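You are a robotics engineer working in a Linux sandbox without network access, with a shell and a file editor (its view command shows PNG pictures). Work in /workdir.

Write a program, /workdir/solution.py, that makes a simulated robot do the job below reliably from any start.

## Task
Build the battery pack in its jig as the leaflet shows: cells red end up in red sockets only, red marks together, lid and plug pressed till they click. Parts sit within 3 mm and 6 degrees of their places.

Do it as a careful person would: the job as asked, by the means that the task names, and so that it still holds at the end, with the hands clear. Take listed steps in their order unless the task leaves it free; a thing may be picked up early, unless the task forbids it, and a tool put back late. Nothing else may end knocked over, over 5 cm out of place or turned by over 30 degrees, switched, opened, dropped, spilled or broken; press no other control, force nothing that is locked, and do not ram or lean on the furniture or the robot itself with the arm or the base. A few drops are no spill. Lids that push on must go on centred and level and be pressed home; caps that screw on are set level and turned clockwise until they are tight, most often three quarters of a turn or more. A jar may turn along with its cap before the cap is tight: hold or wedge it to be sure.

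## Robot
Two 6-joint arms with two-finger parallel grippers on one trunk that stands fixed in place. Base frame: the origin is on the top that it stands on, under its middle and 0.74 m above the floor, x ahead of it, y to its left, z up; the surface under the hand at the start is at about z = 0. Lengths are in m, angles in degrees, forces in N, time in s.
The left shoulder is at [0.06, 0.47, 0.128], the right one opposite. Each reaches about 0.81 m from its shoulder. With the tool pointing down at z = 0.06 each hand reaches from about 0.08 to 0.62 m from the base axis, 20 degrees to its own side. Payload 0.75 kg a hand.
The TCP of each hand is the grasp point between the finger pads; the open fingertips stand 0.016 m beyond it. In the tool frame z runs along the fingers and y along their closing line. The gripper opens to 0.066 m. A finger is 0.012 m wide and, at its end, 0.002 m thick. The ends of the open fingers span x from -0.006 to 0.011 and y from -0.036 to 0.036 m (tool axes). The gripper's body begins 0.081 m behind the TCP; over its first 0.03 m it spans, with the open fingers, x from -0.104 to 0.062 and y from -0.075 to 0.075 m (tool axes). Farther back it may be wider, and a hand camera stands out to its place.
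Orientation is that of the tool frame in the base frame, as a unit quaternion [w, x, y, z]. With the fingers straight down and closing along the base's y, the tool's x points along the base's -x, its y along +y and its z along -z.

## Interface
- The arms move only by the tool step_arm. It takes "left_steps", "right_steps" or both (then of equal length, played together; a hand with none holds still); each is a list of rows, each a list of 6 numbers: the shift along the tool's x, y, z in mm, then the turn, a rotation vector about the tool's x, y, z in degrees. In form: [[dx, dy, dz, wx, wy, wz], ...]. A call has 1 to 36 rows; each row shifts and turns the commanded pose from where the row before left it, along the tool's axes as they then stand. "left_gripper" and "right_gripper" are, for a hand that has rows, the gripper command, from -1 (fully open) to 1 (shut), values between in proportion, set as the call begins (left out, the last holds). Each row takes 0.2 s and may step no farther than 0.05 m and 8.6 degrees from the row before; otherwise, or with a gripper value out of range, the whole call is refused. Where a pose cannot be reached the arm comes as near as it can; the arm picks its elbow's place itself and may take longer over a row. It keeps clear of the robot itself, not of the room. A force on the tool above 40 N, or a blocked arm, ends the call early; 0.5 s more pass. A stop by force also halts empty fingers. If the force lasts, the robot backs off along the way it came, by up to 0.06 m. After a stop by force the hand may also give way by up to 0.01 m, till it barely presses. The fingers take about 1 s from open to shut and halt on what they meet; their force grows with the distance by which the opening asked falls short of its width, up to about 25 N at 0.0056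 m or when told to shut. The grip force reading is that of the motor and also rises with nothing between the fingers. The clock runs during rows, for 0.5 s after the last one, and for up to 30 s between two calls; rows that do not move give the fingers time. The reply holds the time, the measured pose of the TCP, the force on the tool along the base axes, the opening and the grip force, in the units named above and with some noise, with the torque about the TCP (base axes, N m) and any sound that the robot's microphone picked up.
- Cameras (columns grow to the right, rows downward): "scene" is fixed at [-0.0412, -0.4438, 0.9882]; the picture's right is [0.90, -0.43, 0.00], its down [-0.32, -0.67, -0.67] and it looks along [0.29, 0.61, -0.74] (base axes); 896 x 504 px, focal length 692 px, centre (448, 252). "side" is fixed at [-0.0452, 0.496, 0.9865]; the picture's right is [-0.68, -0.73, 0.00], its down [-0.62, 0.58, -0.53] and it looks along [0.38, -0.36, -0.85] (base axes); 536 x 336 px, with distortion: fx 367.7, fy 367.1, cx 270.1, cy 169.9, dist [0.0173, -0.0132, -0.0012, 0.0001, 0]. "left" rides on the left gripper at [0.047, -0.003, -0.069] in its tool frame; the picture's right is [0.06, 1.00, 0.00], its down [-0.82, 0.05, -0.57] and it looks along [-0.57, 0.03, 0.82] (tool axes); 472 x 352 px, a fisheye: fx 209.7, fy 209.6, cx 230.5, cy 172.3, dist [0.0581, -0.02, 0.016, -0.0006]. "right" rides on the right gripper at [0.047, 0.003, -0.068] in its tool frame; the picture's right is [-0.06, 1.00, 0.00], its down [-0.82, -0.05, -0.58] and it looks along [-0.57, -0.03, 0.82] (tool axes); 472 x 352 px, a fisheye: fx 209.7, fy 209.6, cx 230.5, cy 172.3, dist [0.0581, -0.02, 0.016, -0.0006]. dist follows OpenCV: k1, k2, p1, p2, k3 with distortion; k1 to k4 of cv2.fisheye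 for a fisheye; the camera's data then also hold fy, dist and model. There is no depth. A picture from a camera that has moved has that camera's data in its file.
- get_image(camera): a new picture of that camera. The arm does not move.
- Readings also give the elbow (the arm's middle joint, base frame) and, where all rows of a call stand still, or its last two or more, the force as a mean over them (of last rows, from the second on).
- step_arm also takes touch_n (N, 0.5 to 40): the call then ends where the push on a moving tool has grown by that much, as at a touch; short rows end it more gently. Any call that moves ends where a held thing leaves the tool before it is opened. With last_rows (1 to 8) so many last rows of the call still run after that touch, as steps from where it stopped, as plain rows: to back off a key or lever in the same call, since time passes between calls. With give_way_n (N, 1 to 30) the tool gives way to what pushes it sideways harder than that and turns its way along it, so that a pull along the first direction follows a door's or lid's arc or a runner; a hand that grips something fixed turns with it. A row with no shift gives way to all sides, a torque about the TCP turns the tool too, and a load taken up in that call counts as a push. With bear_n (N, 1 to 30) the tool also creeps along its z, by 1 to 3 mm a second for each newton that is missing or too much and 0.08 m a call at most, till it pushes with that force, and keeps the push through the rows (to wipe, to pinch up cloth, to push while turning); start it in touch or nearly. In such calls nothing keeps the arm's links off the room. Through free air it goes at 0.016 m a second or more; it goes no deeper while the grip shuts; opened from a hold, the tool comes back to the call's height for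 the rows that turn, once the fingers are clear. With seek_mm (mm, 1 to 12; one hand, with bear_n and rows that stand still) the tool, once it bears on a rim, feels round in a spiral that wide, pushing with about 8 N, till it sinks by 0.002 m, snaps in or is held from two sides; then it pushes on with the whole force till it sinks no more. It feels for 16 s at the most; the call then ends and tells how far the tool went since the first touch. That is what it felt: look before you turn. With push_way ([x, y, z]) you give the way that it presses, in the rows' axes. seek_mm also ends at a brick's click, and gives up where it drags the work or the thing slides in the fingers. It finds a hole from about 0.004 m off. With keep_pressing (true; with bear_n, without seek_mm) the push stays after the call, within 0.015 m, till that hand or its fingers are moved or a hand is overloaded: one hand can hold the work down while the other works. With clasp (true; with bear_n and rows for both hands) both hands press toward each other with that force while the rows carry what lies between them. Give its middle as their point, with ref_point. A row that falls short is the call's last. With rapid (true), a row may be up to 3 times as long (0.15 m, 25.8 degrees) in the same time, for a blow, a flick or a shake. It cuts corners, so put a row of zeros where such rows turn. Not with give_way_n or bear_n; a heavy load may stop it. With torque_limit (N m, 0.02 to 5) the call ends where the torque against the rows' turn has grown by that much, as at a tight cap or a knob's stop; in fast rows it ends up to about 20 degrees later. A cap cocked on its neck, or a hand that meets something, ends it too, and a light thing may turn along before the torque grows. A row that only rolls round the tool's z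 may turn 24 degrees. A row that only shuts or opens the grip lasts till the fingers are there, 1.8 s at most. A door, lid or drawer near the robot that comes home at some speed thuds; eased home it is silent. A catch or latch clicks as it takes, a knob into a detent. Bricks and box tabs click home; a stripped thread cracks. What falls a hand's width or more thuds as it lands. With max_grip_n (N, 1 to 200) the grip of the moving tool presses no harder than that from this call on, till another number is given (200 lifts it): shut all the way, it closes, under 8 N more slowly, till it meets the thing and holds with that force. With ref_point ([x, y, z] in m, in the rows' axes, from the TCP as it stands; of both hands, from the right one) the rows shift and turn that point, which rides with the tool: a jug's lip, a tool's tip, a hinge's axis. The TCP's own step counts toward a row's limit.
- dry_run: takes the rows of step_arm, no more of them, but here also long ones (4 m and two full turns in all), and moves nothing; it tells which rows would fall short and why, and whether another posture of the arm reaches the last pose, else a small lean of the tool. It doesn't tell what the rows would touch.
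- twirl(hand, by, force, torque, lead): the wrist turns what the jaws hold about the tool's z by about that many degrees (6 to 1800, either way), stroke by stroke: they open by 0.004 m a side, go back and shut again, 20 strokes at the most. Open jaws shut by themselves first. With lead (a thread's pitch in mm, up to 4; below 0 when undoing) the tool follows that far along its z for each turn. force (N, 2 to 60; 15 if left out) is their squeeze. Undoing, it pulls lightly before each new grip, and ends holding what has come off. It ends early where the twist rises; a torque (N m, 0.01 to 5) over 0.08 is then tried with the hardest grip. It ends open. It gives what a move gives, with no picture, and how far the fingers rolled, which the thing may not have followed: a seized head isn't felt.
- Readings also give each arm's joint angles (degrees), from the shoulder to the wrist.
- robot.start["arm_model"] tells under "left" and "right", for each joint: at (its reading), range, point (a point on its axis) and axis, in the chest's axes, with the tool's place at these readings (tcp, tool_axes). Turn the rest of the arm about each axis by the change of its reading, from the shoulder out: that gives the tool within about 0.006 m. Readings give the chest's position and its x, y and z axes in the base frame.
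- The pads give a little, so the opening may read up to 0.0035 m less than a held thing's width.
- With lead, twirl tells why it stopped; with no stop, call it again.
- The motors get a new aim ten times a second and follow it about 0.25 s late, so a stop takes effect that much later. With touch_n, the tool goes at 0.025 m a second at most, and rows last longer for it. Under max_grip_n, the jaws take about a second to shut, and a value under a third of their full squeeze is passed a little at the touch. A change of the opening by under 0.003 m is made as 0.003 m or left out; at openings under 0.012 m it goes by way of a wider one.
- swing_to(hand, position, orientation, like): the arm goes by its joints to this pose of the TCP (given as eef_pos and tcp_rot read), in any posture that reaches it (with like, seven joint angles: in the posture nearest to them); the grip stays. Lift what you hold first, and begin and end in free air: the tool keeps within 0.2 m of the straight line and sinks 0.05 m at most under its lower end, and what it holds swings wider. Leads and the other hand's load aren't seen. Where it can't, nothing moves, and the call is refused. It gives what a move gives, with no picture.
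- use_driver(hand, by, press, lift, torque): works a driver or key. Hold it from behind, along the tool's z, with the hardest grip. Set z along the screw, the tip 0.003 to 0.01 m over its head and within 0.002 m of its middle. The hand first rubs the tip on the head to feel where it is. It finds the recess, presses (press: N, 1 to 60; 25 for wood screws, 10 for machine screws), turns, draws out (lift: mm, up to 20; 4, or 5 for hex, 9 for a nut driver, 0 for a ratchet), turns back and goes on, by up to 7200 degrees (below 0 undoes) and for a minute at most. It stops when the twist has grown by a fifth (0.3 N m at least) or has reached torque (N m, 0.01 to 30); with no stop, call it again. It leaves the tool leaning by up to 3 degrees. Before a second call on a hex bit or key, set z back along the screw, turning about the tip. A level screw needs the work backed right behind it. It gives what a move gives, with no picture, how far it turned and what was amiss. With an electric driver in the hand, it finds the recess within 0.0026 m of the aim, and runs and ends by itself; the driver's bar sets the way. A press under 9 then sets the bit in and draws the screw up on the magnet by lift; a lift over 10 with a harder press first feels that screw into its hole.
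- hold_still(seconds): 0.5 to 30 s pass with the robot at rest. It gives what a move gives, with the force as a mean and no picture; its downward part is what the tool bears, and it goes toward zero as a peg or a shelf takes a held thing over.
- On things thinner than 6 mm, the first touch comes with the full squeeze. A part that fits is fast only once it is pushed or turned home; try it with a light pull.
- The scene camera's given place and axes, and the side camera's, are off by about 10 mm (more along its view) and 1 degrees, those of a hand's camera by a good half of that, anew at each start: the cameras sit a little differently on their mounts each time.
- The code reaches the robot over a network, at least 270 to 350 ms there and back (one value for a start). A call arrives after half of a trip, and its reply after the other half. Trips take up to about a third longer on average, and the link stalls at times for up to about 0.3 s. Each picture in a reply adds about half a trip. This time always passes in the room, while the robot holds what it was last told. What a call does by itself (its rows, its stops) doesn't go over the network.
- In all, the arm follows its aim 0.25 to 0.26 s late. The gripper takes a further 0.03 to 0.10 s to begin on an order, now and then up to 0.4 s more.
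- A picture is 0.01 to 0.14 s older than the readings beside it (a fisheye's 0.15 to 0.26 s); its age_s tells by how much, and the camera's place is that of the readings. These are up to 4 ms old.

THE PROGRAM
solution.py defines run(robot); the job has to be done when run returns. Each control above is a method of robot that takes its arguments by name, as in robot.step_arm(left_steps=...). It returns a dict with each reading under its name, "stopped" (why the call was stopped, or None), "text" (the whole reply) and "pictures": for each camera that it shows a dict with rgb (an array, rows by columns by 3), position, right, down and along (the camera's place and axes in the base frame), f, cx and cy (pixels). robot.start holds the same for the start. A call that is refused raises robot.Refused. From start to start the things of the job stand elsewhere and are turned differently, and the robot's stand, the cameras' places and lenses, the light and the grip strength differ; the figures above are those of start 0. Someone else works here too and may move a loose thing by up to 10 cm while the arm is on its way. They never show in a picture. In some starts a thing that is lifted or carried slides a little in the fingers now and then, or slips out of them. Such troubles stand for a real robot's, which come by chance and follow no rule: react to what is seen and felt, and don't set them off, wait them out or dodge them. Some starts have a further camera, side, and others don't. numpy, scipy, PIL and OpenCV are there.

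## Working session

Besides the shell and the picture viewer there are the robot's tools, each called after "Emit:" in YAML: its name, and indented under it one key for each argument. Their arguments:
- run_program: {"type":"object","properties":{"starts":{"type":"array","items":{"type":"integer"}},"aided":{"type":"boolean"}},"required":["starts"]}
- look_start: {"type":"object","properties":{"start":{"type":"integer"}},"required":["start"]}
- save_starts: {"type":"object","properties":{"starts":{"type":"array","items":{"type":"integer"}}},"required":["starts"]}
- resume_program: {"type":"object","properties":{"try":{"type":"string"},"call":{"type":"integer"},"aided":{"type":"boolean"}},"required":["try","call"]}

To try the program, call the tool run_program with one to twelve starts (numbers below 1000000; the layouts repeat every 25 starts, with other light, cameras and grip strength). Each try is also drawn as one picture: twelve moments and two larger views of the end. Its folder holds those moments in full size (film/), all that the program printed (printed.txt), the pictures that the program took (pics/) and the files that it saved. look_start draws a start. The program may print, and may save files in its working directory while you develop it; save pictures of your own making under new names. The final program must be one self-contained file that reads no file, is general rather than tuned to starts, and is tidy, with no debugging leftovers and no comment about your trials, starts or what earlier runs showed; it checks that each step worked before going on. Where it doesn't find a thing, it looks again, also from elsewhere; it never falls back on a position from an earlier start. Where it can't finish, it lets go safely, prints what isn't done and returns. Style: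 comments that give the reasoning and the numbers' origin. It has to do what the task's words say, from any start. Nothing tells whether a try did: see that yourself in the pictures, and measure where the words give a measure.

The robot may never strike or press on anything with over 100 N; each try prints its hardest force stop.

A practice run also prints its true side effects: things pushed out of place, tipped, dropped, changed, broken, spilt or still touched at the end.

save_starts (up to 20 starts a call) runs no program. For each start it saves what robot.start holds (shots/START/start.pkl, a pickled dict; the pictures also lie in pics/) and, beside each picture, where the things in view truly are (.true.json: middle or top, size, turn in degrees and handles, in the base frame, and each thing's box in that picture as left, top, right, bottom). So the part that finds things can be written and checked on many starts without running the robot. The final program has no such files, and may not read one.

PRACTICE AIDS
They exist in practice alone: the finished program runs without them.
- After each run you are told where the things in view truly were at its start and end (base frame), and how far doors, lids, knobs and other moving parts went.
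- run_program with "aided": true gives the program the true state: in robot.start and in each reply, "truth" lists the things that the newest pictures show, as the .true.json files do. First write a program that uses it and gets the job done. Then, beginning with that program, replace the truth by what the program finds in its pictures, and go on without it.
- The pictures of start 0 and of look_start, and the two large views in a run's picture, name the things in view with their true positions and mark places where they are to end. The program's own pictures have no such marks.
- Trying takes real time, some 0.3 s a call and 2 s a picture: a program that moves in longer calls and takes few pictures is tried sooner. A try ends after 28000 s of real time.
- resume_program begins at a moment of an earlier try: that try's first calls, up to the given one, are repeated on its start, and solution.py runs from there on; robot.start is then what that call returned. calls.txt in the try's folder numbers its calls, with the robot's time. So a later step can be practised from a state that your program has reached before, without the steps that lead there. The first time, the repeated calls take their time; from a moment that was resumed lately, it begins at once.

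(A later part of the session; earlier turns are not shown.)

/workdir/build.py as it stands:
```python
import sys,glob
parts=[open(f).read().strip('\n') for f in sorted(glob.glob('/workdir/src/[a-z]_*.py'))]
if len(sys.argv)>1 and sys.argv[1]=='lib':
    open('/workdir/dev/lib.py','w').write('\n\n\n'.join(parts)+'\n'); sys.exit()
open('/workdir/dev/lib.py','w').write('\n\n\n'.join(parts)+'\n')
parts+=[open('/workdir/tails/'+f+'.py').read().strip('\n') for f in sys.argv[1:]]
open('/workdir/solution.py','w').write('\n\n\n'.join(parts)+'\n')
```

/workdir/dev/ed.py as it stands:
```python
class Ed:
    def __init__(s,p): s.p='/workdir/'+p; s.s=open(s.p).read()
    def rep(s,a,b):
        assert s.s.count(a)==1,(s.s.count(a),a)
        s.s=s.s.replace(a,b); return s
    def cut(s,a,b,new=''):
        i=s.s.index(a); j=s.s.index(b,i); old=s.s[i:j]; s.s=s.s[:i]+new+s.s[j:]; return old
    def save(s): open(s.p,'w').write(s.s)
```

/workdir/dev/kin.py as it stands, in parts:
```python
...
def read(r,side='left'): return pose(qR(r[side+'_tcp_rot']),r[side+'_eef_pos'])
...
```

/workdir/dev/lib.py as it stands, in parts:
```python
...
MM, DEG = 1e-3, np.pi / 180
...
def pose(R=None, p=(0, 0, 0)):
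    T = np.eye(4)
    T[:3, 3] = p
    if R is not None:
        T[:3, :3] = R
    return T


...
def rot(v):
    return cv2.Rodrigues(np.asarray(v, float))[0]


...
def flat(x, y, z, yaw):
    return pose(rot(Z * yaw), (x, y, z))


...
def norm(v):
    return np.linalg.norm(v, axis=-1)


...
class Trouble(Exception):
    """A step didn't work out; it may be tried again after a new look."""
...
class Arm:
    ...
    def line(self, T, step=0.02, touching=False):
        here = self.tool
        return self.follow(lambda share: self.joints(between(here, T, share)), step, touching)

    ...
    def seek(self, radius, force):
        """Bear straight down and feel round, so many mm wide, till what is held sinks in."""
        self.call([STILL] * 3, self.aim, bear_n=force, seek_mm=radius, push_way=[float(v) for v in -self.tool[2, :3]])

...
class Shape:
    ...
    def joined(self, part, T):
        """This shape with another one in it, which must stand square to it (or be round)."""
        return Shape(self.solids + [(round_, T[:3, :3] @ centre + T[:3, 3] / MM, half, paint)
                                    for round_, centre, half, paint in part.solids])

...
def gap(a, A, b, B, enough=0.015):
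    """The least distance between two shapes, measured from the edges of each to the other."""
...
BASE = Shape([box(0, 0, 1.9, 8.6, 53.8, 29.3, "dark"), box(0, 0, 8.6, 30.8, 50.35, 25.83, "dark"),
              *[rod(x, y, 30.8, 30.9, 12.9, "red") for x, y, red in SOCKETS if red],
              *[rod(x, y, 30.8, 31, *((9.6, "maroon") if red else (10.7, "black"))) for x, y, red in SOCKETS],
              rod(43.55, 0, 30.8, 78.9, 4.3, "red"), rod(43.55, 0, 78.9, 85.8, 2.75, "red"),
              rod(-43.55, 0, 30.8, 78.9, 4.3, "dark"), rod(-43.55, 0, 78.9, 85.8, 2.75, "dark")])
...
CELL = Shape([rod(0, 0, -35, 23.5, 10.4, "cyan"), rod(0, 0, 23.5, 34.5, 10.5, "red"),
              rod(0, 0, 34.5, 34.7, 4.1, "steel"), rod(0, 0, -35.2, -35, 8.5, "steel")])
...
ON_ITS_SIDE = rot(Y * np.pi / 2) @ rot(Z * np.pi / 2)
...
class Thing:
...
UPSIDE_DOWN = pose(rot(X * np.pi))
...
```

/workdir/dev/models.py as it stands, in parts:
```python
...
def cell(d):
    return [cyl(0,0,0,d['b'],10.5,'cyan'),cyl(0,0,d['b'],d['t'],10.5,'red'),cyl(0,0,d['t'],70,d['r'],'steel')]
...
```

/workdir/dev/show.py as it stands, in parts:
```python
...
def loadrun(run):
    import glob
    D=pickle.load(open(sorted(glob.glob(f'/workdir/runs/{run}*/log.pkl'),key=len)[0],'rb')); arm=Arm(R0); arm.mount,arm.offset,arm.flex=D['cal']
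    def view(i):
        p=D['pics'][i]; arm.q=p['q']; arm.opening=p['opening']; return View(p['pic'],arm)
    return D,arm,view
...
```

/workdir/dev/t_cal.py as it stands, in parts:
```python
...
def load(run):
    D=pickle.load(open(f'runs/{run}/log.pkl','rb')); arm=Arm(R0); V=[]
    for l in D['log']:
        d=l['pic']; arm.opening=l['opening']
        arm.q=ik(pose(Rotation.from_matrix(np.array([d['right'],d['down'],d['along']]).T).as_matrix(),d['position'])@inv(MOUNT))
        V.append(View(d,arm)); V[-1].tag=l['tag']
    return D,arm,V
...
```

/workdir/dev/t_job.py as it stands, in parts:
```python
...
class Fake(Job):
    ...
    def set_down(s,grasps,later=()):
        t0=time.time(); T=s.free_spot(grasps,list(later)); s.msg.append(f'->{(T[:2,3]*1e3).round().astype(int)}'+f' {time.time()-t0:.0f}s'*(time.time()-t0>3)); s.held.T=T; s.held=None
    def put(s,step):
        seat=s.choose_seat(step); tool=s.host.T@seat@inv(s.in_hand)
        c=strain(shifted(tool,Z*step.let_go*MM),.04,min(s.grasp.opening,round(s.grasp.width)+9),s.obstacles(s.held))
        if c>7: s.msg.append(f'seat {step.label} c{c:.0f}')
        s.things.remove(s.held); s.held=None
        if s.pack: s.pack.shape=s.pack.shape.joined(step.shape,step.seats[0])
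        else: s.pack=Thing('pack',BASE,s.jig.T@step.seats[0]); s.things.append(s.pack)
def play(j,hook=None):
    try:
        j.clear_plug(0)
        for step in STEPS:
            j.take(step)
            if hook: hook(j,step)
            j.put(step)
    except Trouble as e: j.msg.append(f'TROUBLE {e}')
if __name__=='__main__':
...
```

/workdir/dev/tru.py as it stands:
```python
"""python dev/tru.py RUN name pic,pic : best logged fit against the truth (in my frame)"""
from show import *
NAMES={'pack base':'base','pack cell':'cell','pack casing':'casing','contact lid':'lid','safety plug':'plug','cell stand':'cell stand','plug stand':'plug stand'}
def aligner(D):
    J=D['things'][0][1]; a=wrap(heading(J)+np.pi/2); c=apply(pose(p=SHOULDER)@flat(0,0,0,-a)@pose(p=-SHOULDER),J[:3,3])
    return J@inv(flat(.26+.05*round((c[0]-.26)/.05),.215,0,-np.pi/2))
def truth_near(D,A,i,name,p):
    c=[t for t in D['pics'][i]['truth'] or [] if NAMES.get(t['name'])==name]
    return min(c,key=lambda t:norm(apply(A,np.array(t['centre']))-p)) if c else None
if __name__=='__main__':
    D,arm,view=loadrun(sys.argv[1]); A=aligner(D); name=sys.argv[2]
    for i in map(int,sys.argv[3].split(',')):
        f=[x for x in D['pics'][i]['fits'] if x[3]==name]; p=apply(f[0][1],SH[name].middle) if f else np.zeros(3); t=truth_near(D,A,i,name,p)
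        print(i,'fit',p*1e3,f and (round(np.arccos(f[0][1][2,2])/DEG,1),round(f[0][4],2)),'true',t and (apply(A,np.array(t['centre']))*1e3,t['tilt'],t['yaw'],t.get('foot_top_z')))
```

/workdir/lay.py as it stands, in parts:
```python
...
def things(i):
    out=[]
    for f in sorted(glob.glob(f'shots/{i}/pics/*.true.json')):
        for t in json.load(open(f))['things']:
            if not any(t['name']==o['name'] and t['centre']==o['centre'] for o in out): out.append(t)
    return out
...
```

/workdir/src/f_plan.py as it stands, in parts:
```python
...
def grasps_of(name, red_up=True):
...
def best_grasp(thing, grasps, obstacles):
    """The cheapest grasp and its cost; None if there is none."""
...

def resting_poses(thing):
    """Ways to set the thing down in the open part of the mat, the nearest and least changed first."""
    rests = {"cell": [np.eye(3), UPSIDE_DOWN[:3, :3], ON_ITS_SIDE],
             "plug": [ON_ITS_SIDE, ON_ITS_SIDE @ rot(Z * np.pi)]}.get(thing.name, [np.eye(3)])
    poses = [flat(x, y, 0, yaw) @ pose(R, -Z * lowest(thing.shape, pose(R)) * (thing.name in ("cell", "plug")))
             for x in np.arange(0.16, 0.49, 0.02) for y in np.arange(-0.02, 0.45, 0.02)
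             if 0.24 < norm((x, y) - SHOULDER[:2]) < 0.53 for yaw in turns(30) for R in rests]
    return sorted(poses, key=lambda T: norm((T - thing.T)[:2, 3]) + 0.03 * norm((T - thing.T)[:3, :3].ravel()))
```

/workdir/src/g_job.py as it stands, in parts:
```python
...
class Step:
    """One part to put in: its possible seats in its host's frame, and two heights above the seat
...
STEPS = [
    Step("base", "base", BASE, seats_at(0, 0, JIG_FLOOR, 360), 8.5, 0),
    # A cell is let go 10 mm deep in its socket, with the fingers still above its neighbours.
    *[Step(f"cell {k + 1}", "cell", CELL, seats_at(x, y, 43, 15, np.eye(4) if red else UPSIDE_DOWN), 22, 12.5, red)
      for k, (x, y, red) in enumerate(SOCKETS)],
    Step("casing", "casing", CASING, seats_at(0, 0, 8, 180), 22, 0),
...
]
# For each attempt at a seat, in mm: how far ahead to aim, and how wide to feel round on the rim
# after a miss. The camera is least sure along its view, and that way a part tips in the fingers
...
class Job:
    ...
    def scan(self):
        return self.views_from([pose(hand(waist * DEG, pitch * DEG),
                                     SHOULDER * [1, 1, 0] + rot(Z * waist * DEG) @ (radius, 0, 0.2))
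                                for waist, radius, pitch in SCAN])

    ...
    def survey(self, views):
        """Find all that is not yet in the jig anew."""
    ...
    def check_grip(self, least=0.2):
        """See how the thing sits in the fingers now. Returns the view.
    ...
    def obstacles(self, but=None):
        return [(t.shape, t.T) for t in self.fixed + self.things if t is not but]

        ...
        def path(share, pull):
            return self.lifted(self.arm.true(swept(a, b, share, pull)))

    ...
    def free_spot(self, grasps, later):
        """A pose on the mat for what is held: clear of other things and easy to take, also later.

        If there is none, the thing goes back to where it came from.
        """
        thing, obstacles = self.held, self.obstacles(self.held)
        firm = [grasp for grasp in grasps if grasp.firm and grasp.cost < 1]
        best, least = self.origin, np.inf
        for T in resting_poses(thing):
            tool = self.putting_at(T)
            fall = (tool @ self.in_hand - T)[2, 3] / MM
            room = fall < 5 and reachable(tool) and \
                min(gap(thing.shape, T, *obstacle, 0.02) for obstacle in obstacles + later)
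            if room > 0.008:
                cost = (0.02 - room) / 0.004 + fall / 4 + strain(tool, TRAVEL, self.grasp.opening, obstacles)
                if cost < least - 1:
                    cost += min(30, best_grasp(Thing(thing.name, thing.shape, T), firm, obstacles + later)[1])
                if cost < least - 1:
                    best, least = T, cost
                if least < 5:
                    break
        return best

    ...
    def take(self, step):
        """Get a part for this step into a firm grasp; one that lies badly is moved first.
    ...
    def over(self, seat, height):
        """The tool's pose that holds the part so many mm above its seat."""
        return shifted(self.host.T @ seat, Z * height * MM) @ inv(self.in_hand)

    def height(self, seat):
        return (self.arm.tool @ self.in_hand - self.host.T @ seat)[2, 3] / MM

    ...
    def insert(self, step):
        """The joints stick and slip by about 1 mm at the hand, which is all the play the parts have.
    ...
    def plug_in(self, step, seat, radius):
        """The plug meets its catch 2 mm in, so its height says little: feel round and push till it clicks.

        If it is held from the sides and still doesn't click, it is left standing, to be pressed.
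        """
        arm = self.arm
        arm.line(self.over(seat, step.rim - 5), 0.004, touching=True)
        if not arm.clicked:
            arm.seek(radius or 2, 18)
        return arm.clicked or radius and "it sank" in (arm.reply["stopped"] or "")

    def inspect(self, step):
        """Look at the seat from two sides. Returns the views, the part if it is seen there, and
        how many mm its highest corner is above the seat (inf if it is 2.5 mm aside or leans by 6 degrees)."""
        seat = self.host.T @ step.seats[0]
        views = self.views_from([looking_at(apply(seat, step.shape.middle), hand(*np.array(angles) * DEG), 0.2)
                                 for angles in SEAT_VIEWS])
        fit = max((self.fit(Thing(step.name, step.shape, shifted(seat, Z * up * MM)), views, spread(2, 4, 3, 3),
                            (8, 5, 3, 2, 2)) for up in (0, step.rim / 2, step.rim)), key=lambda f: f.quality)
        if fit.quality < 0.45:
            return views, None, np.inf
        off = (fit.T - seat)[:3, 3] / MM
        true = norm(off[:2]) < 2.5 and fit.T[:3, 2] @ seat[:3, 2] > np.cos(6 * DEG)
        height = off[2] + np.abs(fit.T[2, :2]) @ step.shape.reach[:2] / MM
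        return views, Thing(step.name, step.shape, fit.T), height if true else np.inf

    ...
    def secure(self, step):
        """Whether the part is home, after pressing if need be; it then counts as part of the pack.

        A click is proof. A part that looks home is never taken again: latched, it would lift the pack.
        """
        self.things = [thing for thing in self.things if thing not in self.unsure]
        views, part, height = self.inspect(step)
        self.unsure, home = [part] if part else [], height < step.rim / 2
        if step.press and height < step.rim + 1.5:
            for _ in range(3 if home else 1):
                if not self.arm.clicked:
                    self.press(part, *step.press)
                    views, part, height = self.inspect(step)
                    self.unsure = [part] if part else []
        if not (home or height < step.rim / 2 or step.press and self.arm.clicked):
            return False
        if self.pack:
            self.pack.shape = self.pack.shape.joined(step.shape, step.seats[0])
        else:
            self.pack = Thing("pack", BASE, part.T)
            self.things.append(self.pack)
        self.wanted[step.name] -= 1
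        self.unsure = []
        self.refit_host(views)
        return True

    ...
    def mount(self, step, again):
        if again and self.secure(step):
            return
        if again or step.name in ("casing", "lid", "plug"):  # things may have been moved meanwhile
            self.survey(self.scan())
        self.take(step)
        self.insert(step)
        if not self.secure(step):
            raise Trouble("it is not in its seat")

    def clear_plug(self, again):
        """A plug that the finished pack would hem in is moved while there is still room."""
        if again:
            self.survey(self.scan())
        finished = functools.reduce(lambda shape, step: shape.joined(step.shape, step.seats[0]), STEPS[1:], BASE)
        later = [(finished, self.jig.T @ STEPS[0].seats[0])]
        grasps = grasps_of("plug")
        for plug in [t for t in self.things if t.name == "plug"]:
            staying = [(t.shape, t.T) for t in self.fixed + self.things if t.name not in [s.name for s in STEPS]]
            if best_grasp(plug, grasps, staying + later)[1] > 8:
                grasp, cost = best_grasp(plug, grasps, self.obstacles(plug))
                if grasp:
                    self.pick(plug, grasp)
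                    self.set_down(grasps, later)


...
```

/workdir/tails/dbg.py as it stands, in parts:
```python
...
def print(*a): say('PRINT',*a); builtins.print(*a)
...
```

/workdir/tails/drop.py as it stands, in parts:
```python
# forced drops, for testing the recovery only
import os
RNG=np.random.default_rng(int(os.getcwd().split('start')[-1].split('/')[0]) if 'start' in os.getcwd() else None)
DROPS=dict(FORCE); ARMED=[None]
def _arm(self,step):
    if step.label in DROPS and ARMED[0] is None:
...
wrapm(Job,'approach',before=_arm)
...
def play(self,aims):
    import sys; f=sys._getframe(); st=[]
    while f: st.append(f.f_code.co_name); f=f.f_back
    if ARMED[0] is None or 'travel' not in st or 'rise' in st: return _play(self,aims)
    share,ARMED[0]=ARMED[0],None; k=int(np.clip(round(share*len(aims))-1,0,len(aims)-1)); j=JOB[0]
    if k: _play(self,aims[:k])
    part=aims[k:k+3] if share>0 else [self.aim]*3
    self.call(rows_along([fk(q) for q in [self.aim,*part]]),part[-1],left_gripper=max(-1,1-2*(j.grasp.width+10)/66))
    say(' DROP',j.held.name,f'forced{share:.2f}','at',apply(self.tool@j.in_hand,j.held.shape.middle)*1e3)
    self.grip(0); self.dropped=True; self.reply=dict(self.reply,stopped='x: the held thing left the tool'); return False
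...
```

```bash
cd /workdir && python dev/summ.py 022 | sed 's/\[[a-zA-Z]* pack cell[^]]*\] tilt [0-9]*\]//g; s/<no cell is to be seen>//g' | cut -c1-260; python - <<'EOF'
import pickle,numpy as np,glob
np.set_printoptions(precision=1,suppress=True,linewidth=200)
for r in sorted(glob.glob('/workdir/runs/02[012]*/log.pkl')):
    D=pickle.load(open(r,'rb')); m,o,f=D['cal']
    if r.split('/')[3][:3]!='022' or 'start16' in r: print(r.split('/')[3],m[:3,3]*1e3,o*57.3,f*57.3*10)
EOF
```

```text
start1 FAILED base:2!<it is not in its seat>! c1:1[DROP forced0.26]! c2:1{thud'] o}[DROP forced0.67]! c4:1{thud'] o}[DROP forced0.10]!(Fce)(Fce)<the cell is not where it was>!(Fce)~+12s c6:0!xN<gave up on the cell 6.><cell 6, casing, lid, plug.> t 1236.2 cpu 1
start5 FAILED c1:1[DROP forced0.52]! c2:1{thud'] o}[DROP forced0.57]!~+2s c4:0[DROP +5s [rise, travel]]CRASH t 541.3 cpu 31
start9 FAILED c1:1{thud'] o}[DROP forced0.58]! c2:1[DROP forced0.20]! c3:1[DROP +2s [pick]]! c4:0[DROP forced0.42]!xN<gave up on the cell 4.><cell 4, cell 5, cell 6, casing, lid> t 874.6 cpu 95
start13 BUILT c1:1{thud'] o}[DROP forced0.58]! c2:1{thud'] o}[DROP forced0.60]! c4:8s{thud'] o}[DROP forced0.57]!~+11s~+107s c5:1(Fce)~+2s(Fce) c6:2 casing:2 lid:1P plug:3ss(Fpl)~+2s(Fpl)~+2s(Fpl)~+7s<the plug could not be brought into >!(Fpl)~+2s(Fpl)~+2s(Fpl
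start16 FAILED base:2s c1:1~+2s[DROP forced0.31]! c2:1{thud'] o}[DROP forced0.30]!~+25s c3:4~+38s~+48s~+76s~+107s c4:6s[DROP forced0.07]!~+2s~+33s~+42s~+74s~+98s~+108s~+145s c5:1~+25s c6:0!xN<gave up on the cell 6.><cell 6, casing, lid, plug.> t 1223.4 cpu 103
start20 FAILED c1:1~+2s[DROP forced0.05]!~+34s c2:1[DROP forced0.32]{thud, th}{thud'] o}! c4:1{thud'] o}[DROP forced0.09]! c5:0(Fce)~+2s(Fce)(Fce)<the cell could not be brought into >!(Fce)(Fce)(Fce)<the cell could not be brought into >!(Fce)(Fce)(Fce)~+2s<the
020_start12 [ 49.8  -9.2 -76.1] [ 0.   0.6 -0.1 -1.1  3.  -0.2] [ 0.  -0.2 -0.8 -3.  -1.7  0. ]
020_start16 [ 40.3  -1.5 -72.5] [ 0.  -0.1  1.2 -0.8 -1.   3.7] [ 0.   0.1 -3.2  0.5  3.8  0. ]
020_start17 [ 49.    1.  -70.3] [ 0.   0.1  0.1  0.6  2.4 -0.1] [ 0.  -0.2  0.5  0.1 -1.6  0. ]
020_start18 [ 46.4  -5.6 -73.4] [ 0.   0.5 -0.3  0.7  1.1  2.7] [ 0.   0.1 -0.9  0.  -0.7  0. ]
020_start19 [ 54.4   0.4 -72. ] [ 0.   0.1 -0.8 -0.4  1.9 -0.6] [ 0.  -0.4  1.9  1.7 -3.4  0. ]
020_start20 [ 48.9  -4.5 -71.5] [ 0.   0.5 -1.2 -1.  -1.3  0.7] [ 0.  -0.4  1.1  0.1 -1.6  0. ]
020_start21 [ 47.7  -7.9 -68.4] [ 0.   0.6 -0.8  2.2  3.   6.1] [ 0.  -0.4  0.5  0.5 -1.3  0. ]
020_start7 [ 49.9  -9.5 -67.2] [ 0.  -0.1  0.3 -2.9  1.1  0.3] [ 0.   0.  -0.1 -1.2  0.2  0. ]
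021_start12 [ 49.9  -9.2 -76. ] [ 0.   0.6 -0.2 -1.1  3.  -0.2] [ 0.  -0.3 -0.6 -2.9 -1.3  0. ]
021_start16 [ 40.2  -1.6 -72.5] [ 0.  -0.1  0.9 -0.8 -1.   3.7] [ 0.   0.  -2.2  0.8  2.3  0. ]
021_start22 [ 49.9   0.9 -63.8] [ 0.   0.2 -0.6  0.4  1.5 -2. ] [ 0.  -0.   0.6  0.7 -2.   0. ]
021_start23 [ 49.9  -6.2 -70. ] [ 0.   0.2 -0.1 -0.9 -0.7 -3.1] [ 0.   0.  -0.6  0.3 -0.5  0. ]
021_start24 [ 44.  -10.7 -63.6] [ 0.   0.5 -0.3 -2.8 -0.8  1.3] [ 0.  -0.5 -0.9 -0.2  1.7  0. ]
022_start16 [ 40.   -1.6 -72.6] [ 0.   0.   0.9 -0.8 -0.9  3.7] [ 0.   0.  -2.6  0.6  2.8  0. ]
```

```bash
cd /workdir && cat > dev/pecks.py <<'EOF'
"""each cell peck: believed offset at the start, true offset (belief corrected by the truth at the aim picture), tool heading, outcome"""
from tru import *
import glob,re
def vec(s): return np.array([float(v) for v in s.split()])
def pecks(run):
    D,arm,view=loadrun(run); A=aligner(D); L=open(f'/workdir/runs/{run}/log.txt').read().split('\n'); cur=''
    for k,l in enumerate(L):
        if l.startswith('STEP'): cur=l[5:].split(' t ')[0]
        m=re.match(r'   fit pack pic(\d+) q([\d.]+)',l)
        if m and L[k+1].startswith('  line') and cur.startswith('cell'):
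            i=int(m[1]); F={f[3]:f for f in D['pics'][i]['fits']}; h=[x for x in L[k-30:k] if 'cell(held)' in x][-1]
            c=vec(h.split('[')[2].split(']')[0])*MM if 'SLID' not in L[k-1] else F['cell'][1][:3,3]
            t=truth_near(D,A,i,'cell',c); b=truth_near(D,A,i,'base',c)
            if not(t and b): continue
            err=(c-F['pack'][1][:3,3]-A[:3,:3]@(np.array(t['centre'])-b['centre']+[0,0,.043]))*1e3
            a,e=[vec(x) for x in re.findall(r'\[([^\]]*)\]',L[k+1])[:2]]; fw=np.cross(Z,view(i).camera[:3,0])
            yield cur,i,a,e,err,min(t['tilt'],180-t['tilt']),np.arctan2(fw[1],fw[0])/DEG
if __name__=='__main__':
  np.set_printoptions(precision=1,sign=' ')
  for run in sys.argv[1:]:
    for cur,i,a,e,err,tilt,hd in pecks(run): print(run[-2:],cur,i,'true start',(a[:3]-err)[:2],'z',round(a[2]-err[2],1),'err',err[:2],'tilt',tilt,'hd',round(hd),'end',(e[:3]-err),'IN'*int(e[2]<18.5))
EOF
python dev/pecks.py 022_start16 022_start13
```

```text
16 cell 1 42 true start [-1.   0.3] z 22.5 err [ 1.2  0.5] tilt 1 hd 139 end [-0.2 -1.3 13.7] IN
16 cell 2 66 true start [ 1.5 -0.5] z 26.0 err [-1.6  0.6] tilt 3 hd -176 end [ 0.7 -0.6 17.8] IN
16 cell 3 74 true start [-0.1  0.4] z 26.6 err [ 0.1  0.1] tilt 1 hd 78 end [ 0.1 -4.2 22.3] 
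16 cell 3 75 true start [ 0.2  2. ] z 26.3 err [-0.3 -1.4] tilt 5 hd 78 end [ 0.2 -1.4 22.9] 
16 cell 3 78 true start [ 0.7  1.4] z 25.4 err [-0.3  0.1] tilt 1 hd 78 end [ 1.5 -2.  22.7] 
16 cell 3 81 true start [-1.9 -1.5] z 25.4 err [ 1.  -0.1] tilt 1 hd 78 end [-1.7 -2.1 16.3] IN
16 cell 4 103 true start [-0.3 -0.3] z 25.7 err [-0.6  0.5] tilt 0 hd 153 end [ 3.1 -2.5 22.7] 
16 cell 4 104 true start [-0.3 -0.9] z 24.6 err [ 0.4  1. ] tilt 3 hd 153 end [ 3.2 -2.7 22.7] 
16 cell 4 107 true start [-2.2  0.8] z 25.3 err [ 0.3 -0. ] tilt 0 hd 154 end [ 2.  -1.7 23.7] 
16 cell 4 108 true start [-1.6  1.4] z 24.9 err [ 1.5 -1. ] tilt 4 hd 154 end [ 2.5 -1.4 24.1] 
16 cell 4 111 true start [ 3.2  2.4] z 27.2 err [-1.  -1.3] tilt 1 hd 19 end [  2.5   2.9  23.7] 
16 cell 4 112 true start [ 1.1  0.8] z 29.0 err [-1.1 -1.2] tilt 1 hd 19 end [-1.8  0.3 17.4] IN
16 cell 5 122 true start [ 0.5  0.6] z 26.0 err [-0.7 -0.3] tilt 2 hd 94 end [  0.2   0.1  18.1] IN
13 cell 1 41 true start [ 2.1 -0.6] z 23.6 err [ 0.2  0.6] tilt 1 hd 138 end [-1.4 -0.4 13.7] IN
13 cell 2 63 true start [-0.9 -0.2] z 24.9 err [ 1.2  0.6] tilt 0 hd -177 end [-2.  -0.4 16.6] IN
13 cell 3 71 true start [-0.2 -0.3] z 24.7 err [-0.1  0.7] tilt 1 hd 93 end [ 0.1 -1.5 15.8] IN
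13 cell 4 93 true start [-1.4  0.2] z 24.7 err [ 1.6  0. ] tilt 2 hd 138 end [-1.3 -0.2 22.2] 
13 cell 4 94 true start [-1.2  0.8] z 25.9 err [ 1.3 -0.6] tilt 3 hd 137 end [-0.2 -0.5 21. ] 
13 cell 4 95 true start [-1.4 -0.9] z 25.8 err [ 2.3 -1.2] tilt 4 hd 138 end [-0.2 -1.2 21. ] 
13 cell 4 96 true start [-3.4  1.8] z 26.8 err [ 2.8 -0.5] tilt 4 hd 137 end [-3.  -0.  21.8] 
13 cell 4 97 true start [-2.3  0. ] z 25.0 err [ 2.5 -0.2] tilt 3 hd 137 end [-2.2 -1.1 21.8] 
13 cell 4 98 true start [-0.5 -0.5] z 28.1 err [ 2.6 -1.2] tilt 5 hd 139 end [-0.7 -1.5 21.2] 
13 cell 4 99 true start [-3.8  2.9] z 28.2 err [ 2.3 -0.8] tilt 5 hd 137 end [-3.7  1.  22.2] 
13 cell 4 100 true start [-1.8  0.9] z 25.0 err [ 1.7 -0.7] tilt 3 hd 137 end [ 0.8 -1.6 18.5] IN
13 cell 5 116 true start [-0.1 -0.4] z 24.2 err [-0.1  0.3] tilt 1 hd 108 end [-0.3 -0.7 14.6] IN
13 cell 6 124 true start [ 1.5  0.9] z 25.3 err [-2.  -0.8] tilt 1 hd 47 end [  3.4   0.6  21.9] 
13 cell 6 125 true start [ 1.8  0.6] z 26.7 err [-1.9 -0.6] tilt 1 hd 47 end [  0.3   0.4  17.5] IN
```

```bash
cd /workdir && python - <<'EOF'
import sys; sys.path.insert(0,'dev')
from ed import Ed
e=Ed('src/f_plan.py')
e.cut('def resting_poses(thing):','    rests = ','''def change(A, B):
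    """How different two poses are, in m; a quarter turn counts as 0.06 m."""
    return norm((A - B)[:2, 3]) + 0.03 * norm((A - B)[:3, :3].ravel())


def resting_poses(thing):
    """Ways to set the thing down in the open part of the mat, the least changed first."""
''')
e.rep("key=lambda T: norm((T - thing.T)[:2, 3]) + 0.03 * norm((T - thing.T)[:3, :3].ravel()))","key=lambda T: change(T, thing.T))")
e.save()
e=Ed('src/g_job.py')
e.rep("firm = [grasp for grasp in grasps if grasp.firm and grasp.cost < 1]","firm = [grasp for grasp in grasps if grasp.firm]")
e.rep('''                    cost += min(30, best_grasp(Thing(thing.name, thing.shape, T), firm, obstacles + later)[1])
''','''                    cost += min(30, best_grasp(Thing(thing.name, thing.shape, T), firm, obstacles + later)[1])
''')
e.rep("                if least < 5:\n","                if least < 3 + 20 * change(T, thing.T):\n")
e.cut('''        If it is held from the sides and still''','    def inspect','''        One that has sunk in is never lifted, since it may have latched: it is left to be pressed.
        """
        arm = self.arm
        arm.line(self.over(seat, step.rim - 5), 0.004, touching=True)
        if not arm.clicked:
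            arm.seek(radius or 2, 18)
            sank = radius and "it sank" in (arm.reply["stopped"] or "")
            self.check_grip(least=0)
        return arm.clicked or sank or self.height(seat) < step.rim - 3.5

''')
e.rep('''# For each attempt at a seat''','''FINISHED = functools.reduce(lambda shape, step: shape.joined(step.shape, step.seats[0]), STEPS[1:], BASE)
# Should the finished pack sit on the jig's rim, it is taken by its casing and put in again.
WHOLE_PACK = Step("pack", "casing", FINISHED, STEPS[0].seats, STEPS[0].rim, 0)
# For each attempt at a seat''')
e.rep('''        finished = functools.reduce(lambda shape, step: shape.joined(step.shape, step.seats[0]), STEPS[1:], BASE)
        later = [(finished, self.jig.T @ STEPS[0].seats[0])]
        grasps = grasps_of("plug")
''','''        grasps, later = grasps_of("plug"), [(FINISHED, self.jig.T @ WHOLE_PACK.seats[0])]
''')
e.rep('''    def clear_plug(self, again):''','''    def check_pack(self, again):
        """The finished pack must lie flat in the jig."""
        if self.pack:
            self.unsure, self.pack = [self.pack], None
        if not self.secure(WHOLE_PACK):
            self.survey(self.scan())
            self.take(WHOLE_PACK)
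            self.insert(WHOLE_PACK)
            raise Trouble("it sat on the jig's rim and was put in again")

    def clear_plug(self, again):''')
e.save()
EOF
grep -n "def run" -A22 src/g_job.py
```

```text
543:def run(robot):
544-    job, left = Job(robot), [step.label for step in STEPS]
545-    park_right_arm(robot)
546-    try:
547-        job.persist("jig", lambda again: job.survey(job.calibrate()), 3)
548-        job.persist("plug", job.clear_plug)
549-        for step in STEPS:
550-            job.arm.clicked = False
551-            job.persist(step.label, functools.partial(job.mount, step))
552-            left.remove(step.label)
553-            if step.press and not job.arm.clicked:
554-                left.append(f"the click of the {step.label}")
555-    except Trouble as trouble:
556-        print(f"Stopped: {trouble}.")
557-    with contextlib.suppress(Trouble):
558-        job.persist("hand", lambda again: job.come_clear(), 2)
559-    print(f"Not done: {', '.join(left)}." if left else "The battery pack is built.")
```

```bash
cd /workdir && python - <<'EOF'
import sys; sys.path.insert(0,'dev')
from ed import Ed
e=Ed('src/g_job.py')
e.cut('    def check_pack(self, again):','    def clear_plug')
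e.rep('''        if not arm.clicked:
            arm.seek(radius or 2, 18)
            sank = radius and "it sank" in (arm.reply["stopped"] or "")
            self.check_grip(least=0)
''','''        if arm.clicked:
            return True
        arm.seek(radius or 2, 18)
        sank = radius and "it sank" in (arm.reply["stopped"] or "")
        self.check_grip(least=0)
''')
e.rep('Thing("pack", BASE, part.T)','Thing("pack", step.shape, part.T)')
e.rep('''        if again and self.secure(step):
            return
''','''        if step is WHOLE_PACK and self.pack:
            self.unsure, self.pack = [self.pack], None
        if (again or step is WHOLE_PACK) and self.secure(step):
            return
''')
e.rep('''    job, left = Job(robot), [step.label for step in STEPS]
''','''    job, steps = Job(robot), STEPS + [WHOLE_PACK]
    left = [step.label for step in steps]
''')
e.rep("        for step in STEPS:\n            job.arm.clicked","        for step in steps:\n            job.arm.clicked")
e.rep('WHOLE_PACK = Step("pack", ','WHOLE_PACK = Step("pack in the jig", ')
e.save()
e=Ed('tails/drop.py')
e.rep("if ARMED[0] is None or 'travel' not in st or 'rise' in st:","if ARMED[0] is None or 'travel' not in st or 'rise' in st or 'approach' not in st:")
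e.save()
EOF
python build.py dbg f1 drop; python dev/t_job.py | tail -25 > /tmp/new.txt; cat /tmp/new.txt | grep -v "n1[123] $" | cut -c1-130; cat > dev/t_job2.py <<'EOF'
"""offline: lying or wrongly standing cells at random places; how many regrasps to a firm grasp?"""
from t_job import *
rng=np.random.default_rng(int(sys.argv[1])); res=[]
for n in range(int(sys.argv[2])):
    j=Fake(int(rng.integers(25))); j.things=[t for t in j.things if t.name not in('cell','base')]; j.pack=Thing('pack',BASE,j.jig.T@STEPS[0].seats[0]); j.things.append(j.pack)
    step=STEPS[1+rng.integers(6)]; lying=rng.random()<.75
    while 1:
        T=flat(rng.uniform(.12,.53),rng.uniform(-.06,.52),0,rng.uniform(0,6.3))@(pose(ON_ITS_SIDE,Z*.0105) if lying else pose(p=Z*.035)@(UPSIDE_DOWN if step.red_up else np.eye(4)))
        if min(gap(CELL,T,*o) for o in j.obstacles())>0.0005: break
    j.things.append(Thing('cell',CELL,T)); t0=time.time()
    try: j.take(step); j.put(step)
    except Trouble as e: j.msg.append(f'TROUBLE {e}')
    print('L' if lying else 'S',(T[:2,3]*1e3).round(),f'{time.time()-t0:.0f}s','; '.join(j.msg),flush=True)
EOF
python dev/t_job2.py 0 30
```

```text
0 3s n12 lid* c9 w23 t30; ->[360  40]
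1 4s n13 lid* c8 w59 t40; ->[340  20]; plug* c7 w30 t0; ->[460 440]
2 3s n12 casing* c9 w3 t30; ->[480 160]
3 4s n12 plug* c4 w22 t0; ->[480 440]
4 4s n13 casing* c7 w59 t40; ->[480 160]; lid* c7 w23 t20; ->[340  20]; plug* c4 w22 t0; ->[440 440]
5 3s n12 casing* c5 w59 t30; ->[480 160]
6 4s n12 casing* c6 w59 t40; ->[360  40]
7 6s n12 plug c6 w22 t30; ->[440 320]
8 3s n11 casing* c7 w3 t20; ->[480 160]; plug* c5 w22 t0; ->[480 260]
9 4s n13 lid* c8 w59 t40; ->[380  60]; plug* c6 w30 t0; ->[400 420]
10 3s n13 casing* c7 w3 t20; ->[380  60]
11 3s n13 plug* c5 w22 t10; ->[420 300]
13 3s n12 casing c4 w59 t20
14 4s n13 base* c6 w52 t40; ->[340  20]; base c5 w52 t20
15 4s n13 casing* c6 w59 t40; ->[480 160]; plug* c4 w22 t5; ->[460 320]
16 3s n12 casing* c6 w3 t10; ->[480 160]
17 3s n12 plug* c4 w22 t10; ->[480 280]
19 5s n12 base* c5 w9 t0; ->[160   0]; plug* c4 w22 t0; ->[480 440]
21 4s n12 plug* c4 w22 t0; ->[480 440]
22 3s n12 casing* c7 w3 t20; ->[380  60]; plug* c4 w22 t0; ->[440 440]
24 3s n12 casing* c6 w3 t10; ->[380  60]
L [137. -50.] 8s cell* c9 w21 t0; ->[180  20] 8s; cell c8 w21 t45
L [454. -58.] 2s cell* c15 w21 t20; ->[300   0]; cell c8 w21 t38
L [243. 185.] 0s cell c7 w21 t45
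L [529. 509.] 0s cell c7 w21 t35
L [485. 482.] 0s cell c8 w21 t38
L [258.  27.] 1s cell* c9 w21 t0; ->[260  20]
L [141. 175.] 0s cell c7 w21 t45
L [242. 330.] 0s cell c6 w21 t35
L [163. 305.] 11s cell* c9 w21 t0; ->[180 260] 11s; cell c7 w21 t35
S [528. 490.] 2s cell* c11 w21 t70; ->[480 280]; cell c7 w21 t45
L [167. 363.] 1s cell* c9 w21 t0; ->[160 240]; cell c6 w21 t35
L [474. 509.] 0s cell c7 w21 t35
S [485. 417.] 12s cell* c11 w21 t70; ->[480 420] 4s; cell* c11 w21 t70; ->[480 420] 4s; cell* c11 w21 t70; ->[480 420] 4s; TROUBLE the cell could not be brought into reach
S [499.  94.] 3s cell* c12 w21 t70; ->[460 240]; cell c7 w21 t45
S [137. 365.] 13s cell* c12 w21 t45; ->[180 260] 6s; cell* c11 w21 t70; ->[180 260] 3s; cell* c11 w21 t70; ->[180 260] 3s; TROUBLE the cell could not be brought into reach
L [147. 140.] 4s cell* c10 w21 t15; ->[180  40] 4s; cell c7 w21 t45
L [226.  80.] 0s cell c7 w21 t45
L [238. 280.] 0s cell c7 w21 t45
L [377. 496.] 0s cell c7 w21 t45
L [270. -14.] 0s cell c8 w21 t35
L [507.  14.] 0s TROUBLE the cell lies where the hand can't get at it
L [438. 119.] 7s cell* c11 w21 t0; ->[360  80] 7s; cell c7 w21 t45
S [250.  46.] 10s cell* c12 w21 t70; ->[240  20] 3s; cell* c11 w21 t70; ->[240  20] 3s; cell* c11 w21 t70; ->[240  20] 3s; TROUBLE the cell could not be brought into reach
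L [513. 477.] 0s cell c8 w21 t35
L [178. 329.] 0s cell c8 w21 t38
L [200. 245.] 0s cell c7 w21 t45
S [521. 282.] 13s cell* c12 w21 t70; ->[480 440] 4s; cell* c11 w21 t70; ->[480 440] 4s; cell* c11 w21 t70; ->[480 440] 4s; TROUBLE the cell could not be brought into reach
L [200. 275.] 0s cell c6 w21 t35
L [279. -24.] 7s cell* c12 w21 t25; ->[240 120] 7s; cell c7 w21 t45
L [478. 214.] 7s cell* c9 w21 t0; ->[480 220] 7s; cell c7 w21 t45
```

```bash
cd /workdir && python - <<'EOF'
import sys; sys.path.insert(0,'dev')
from ed import Ed
e=Ed('src/f_plan.py')
e.cut('def change(A, B):','def resting_poses')
e.cut('def resting_poses(thing):','             "plug": [ON_ITS_SIDE','''def resting_poses(thing, in_hand):
    """Ways to set the thing down in the open part of the mat, the nearest and least changed first."""
    hand_on_top = rot(Z * np.arctan2(-in_hand[2, 0], -in_hand[2, 1]))  # a cell may lie rolled in any way
    rests = {"cell": [np.eye(3), UPSIDE_DOWN[:3, :3], ON_ITS_SIDE @ hand_on_top],
''')
e.rep("key=lambda T: change(T, thing.T))","key=lambda T: norm((T - thing.T)[:2, 3]) + 0.03 * norm((T - thing.T)[:3, :3].ravel()))")
e.save()
e=Ed('src/g_job.py')
e.rep("resting_poses(thing):","resting_poses(thing, self.in_hand):")
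e.rep("                if least < 3 + 20 * change(T, thing.T):\n","                if least < (10 if thing.name == \"cell\" else 5):  # a lying cell is always taken aslant\n")
e.save()
EOF
python build.py dbg f1 drop; python dev/t_job.py 14 19 7 1; python dev/t_job2.py 1 60 | grep  "^S\|TROUBLE\|[0-9][0-9]s"
```

```text
14 6s n13 base* c6 w52 t40; ->[160 160]
19 5s n12 base* c5 w9 t0; ->[160   0]; plug* c4 w22 t0; ->[480 440]
7 6s n12 plug c6 w22 t30; ->[440 320]
1 4s n13 lid* c8 w59 t40; ->[340  20]; plug* c7 w30 t0; ->[460 440]
S [179. 490.] 3s cell* c12 w21 t45; ->[440 440]; cell c8 w21 t35
S [288. 259.] 4s cell* c13 w21 t70; ->[220 140] 4s; cell c8 w21 t38
S [136. 247.] 5s cell* c12 w21 t70; ->[260  40] 5s; cell c7 w21 t35
S [182. 220.] 1s cell* c11 w21 t70; ->[160 180]; cell c8 w21 t38
S [391.  82.] 1s cell* c11 w21 t70; ->[320  80]; cell c8 w21 t45
S [274. 124.] 1s cell* c11 w21 t70; ->[280 120]; cell c9 w21 t38
S [220.  89.] 1s cell* c12 w21 t70; ->[220  80]; cell c7 w21 t45
S [406.  15.] 2s cell* c11 w21 t70; ->[300 100]; cell c7 w21 t45
S [320.  63.] 3s cell* c13 w21 t45; ->[240 140]; cell c7 w21 t35
S [181. 500.] 2s cell* c12 w21 t45; ->[400 440]; cell c6 w21 t35
S [171. 365.] 1s cell* c11 w21 t70; ->[240 300]; cell c7 w21 t35
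S [367. 107.] 1s cell* c11 w21 t70; ->[360  80]; cell c6 w21 t45
S [375.   8.] 3s cell* c12 w21 t70; ->[200  40]; cell c9 w21 t38
S [121. 152.] 1s cell* c11 w21 t70; ->[160 160]; cell c6 w21 t45
S [230. 104.] 1s cell* c12 w21 t70; ->[220 120]; cell c9 w21 t38
S [453. 508.] 1s cell* c11 w21 t70; ->[420 440]; cell c7 w21 t45
S [311.  98.] 1s cell* c11 w21 t70; ->[320 100]; cell c7 w21 t45
S [385. 102.] 4s cell* c21 w21 t45; ->[260 200] 4s; cell c8 w21 t35
L [519.  39.] 0s TROUBLE the cell lies where the hand can't get at it
```

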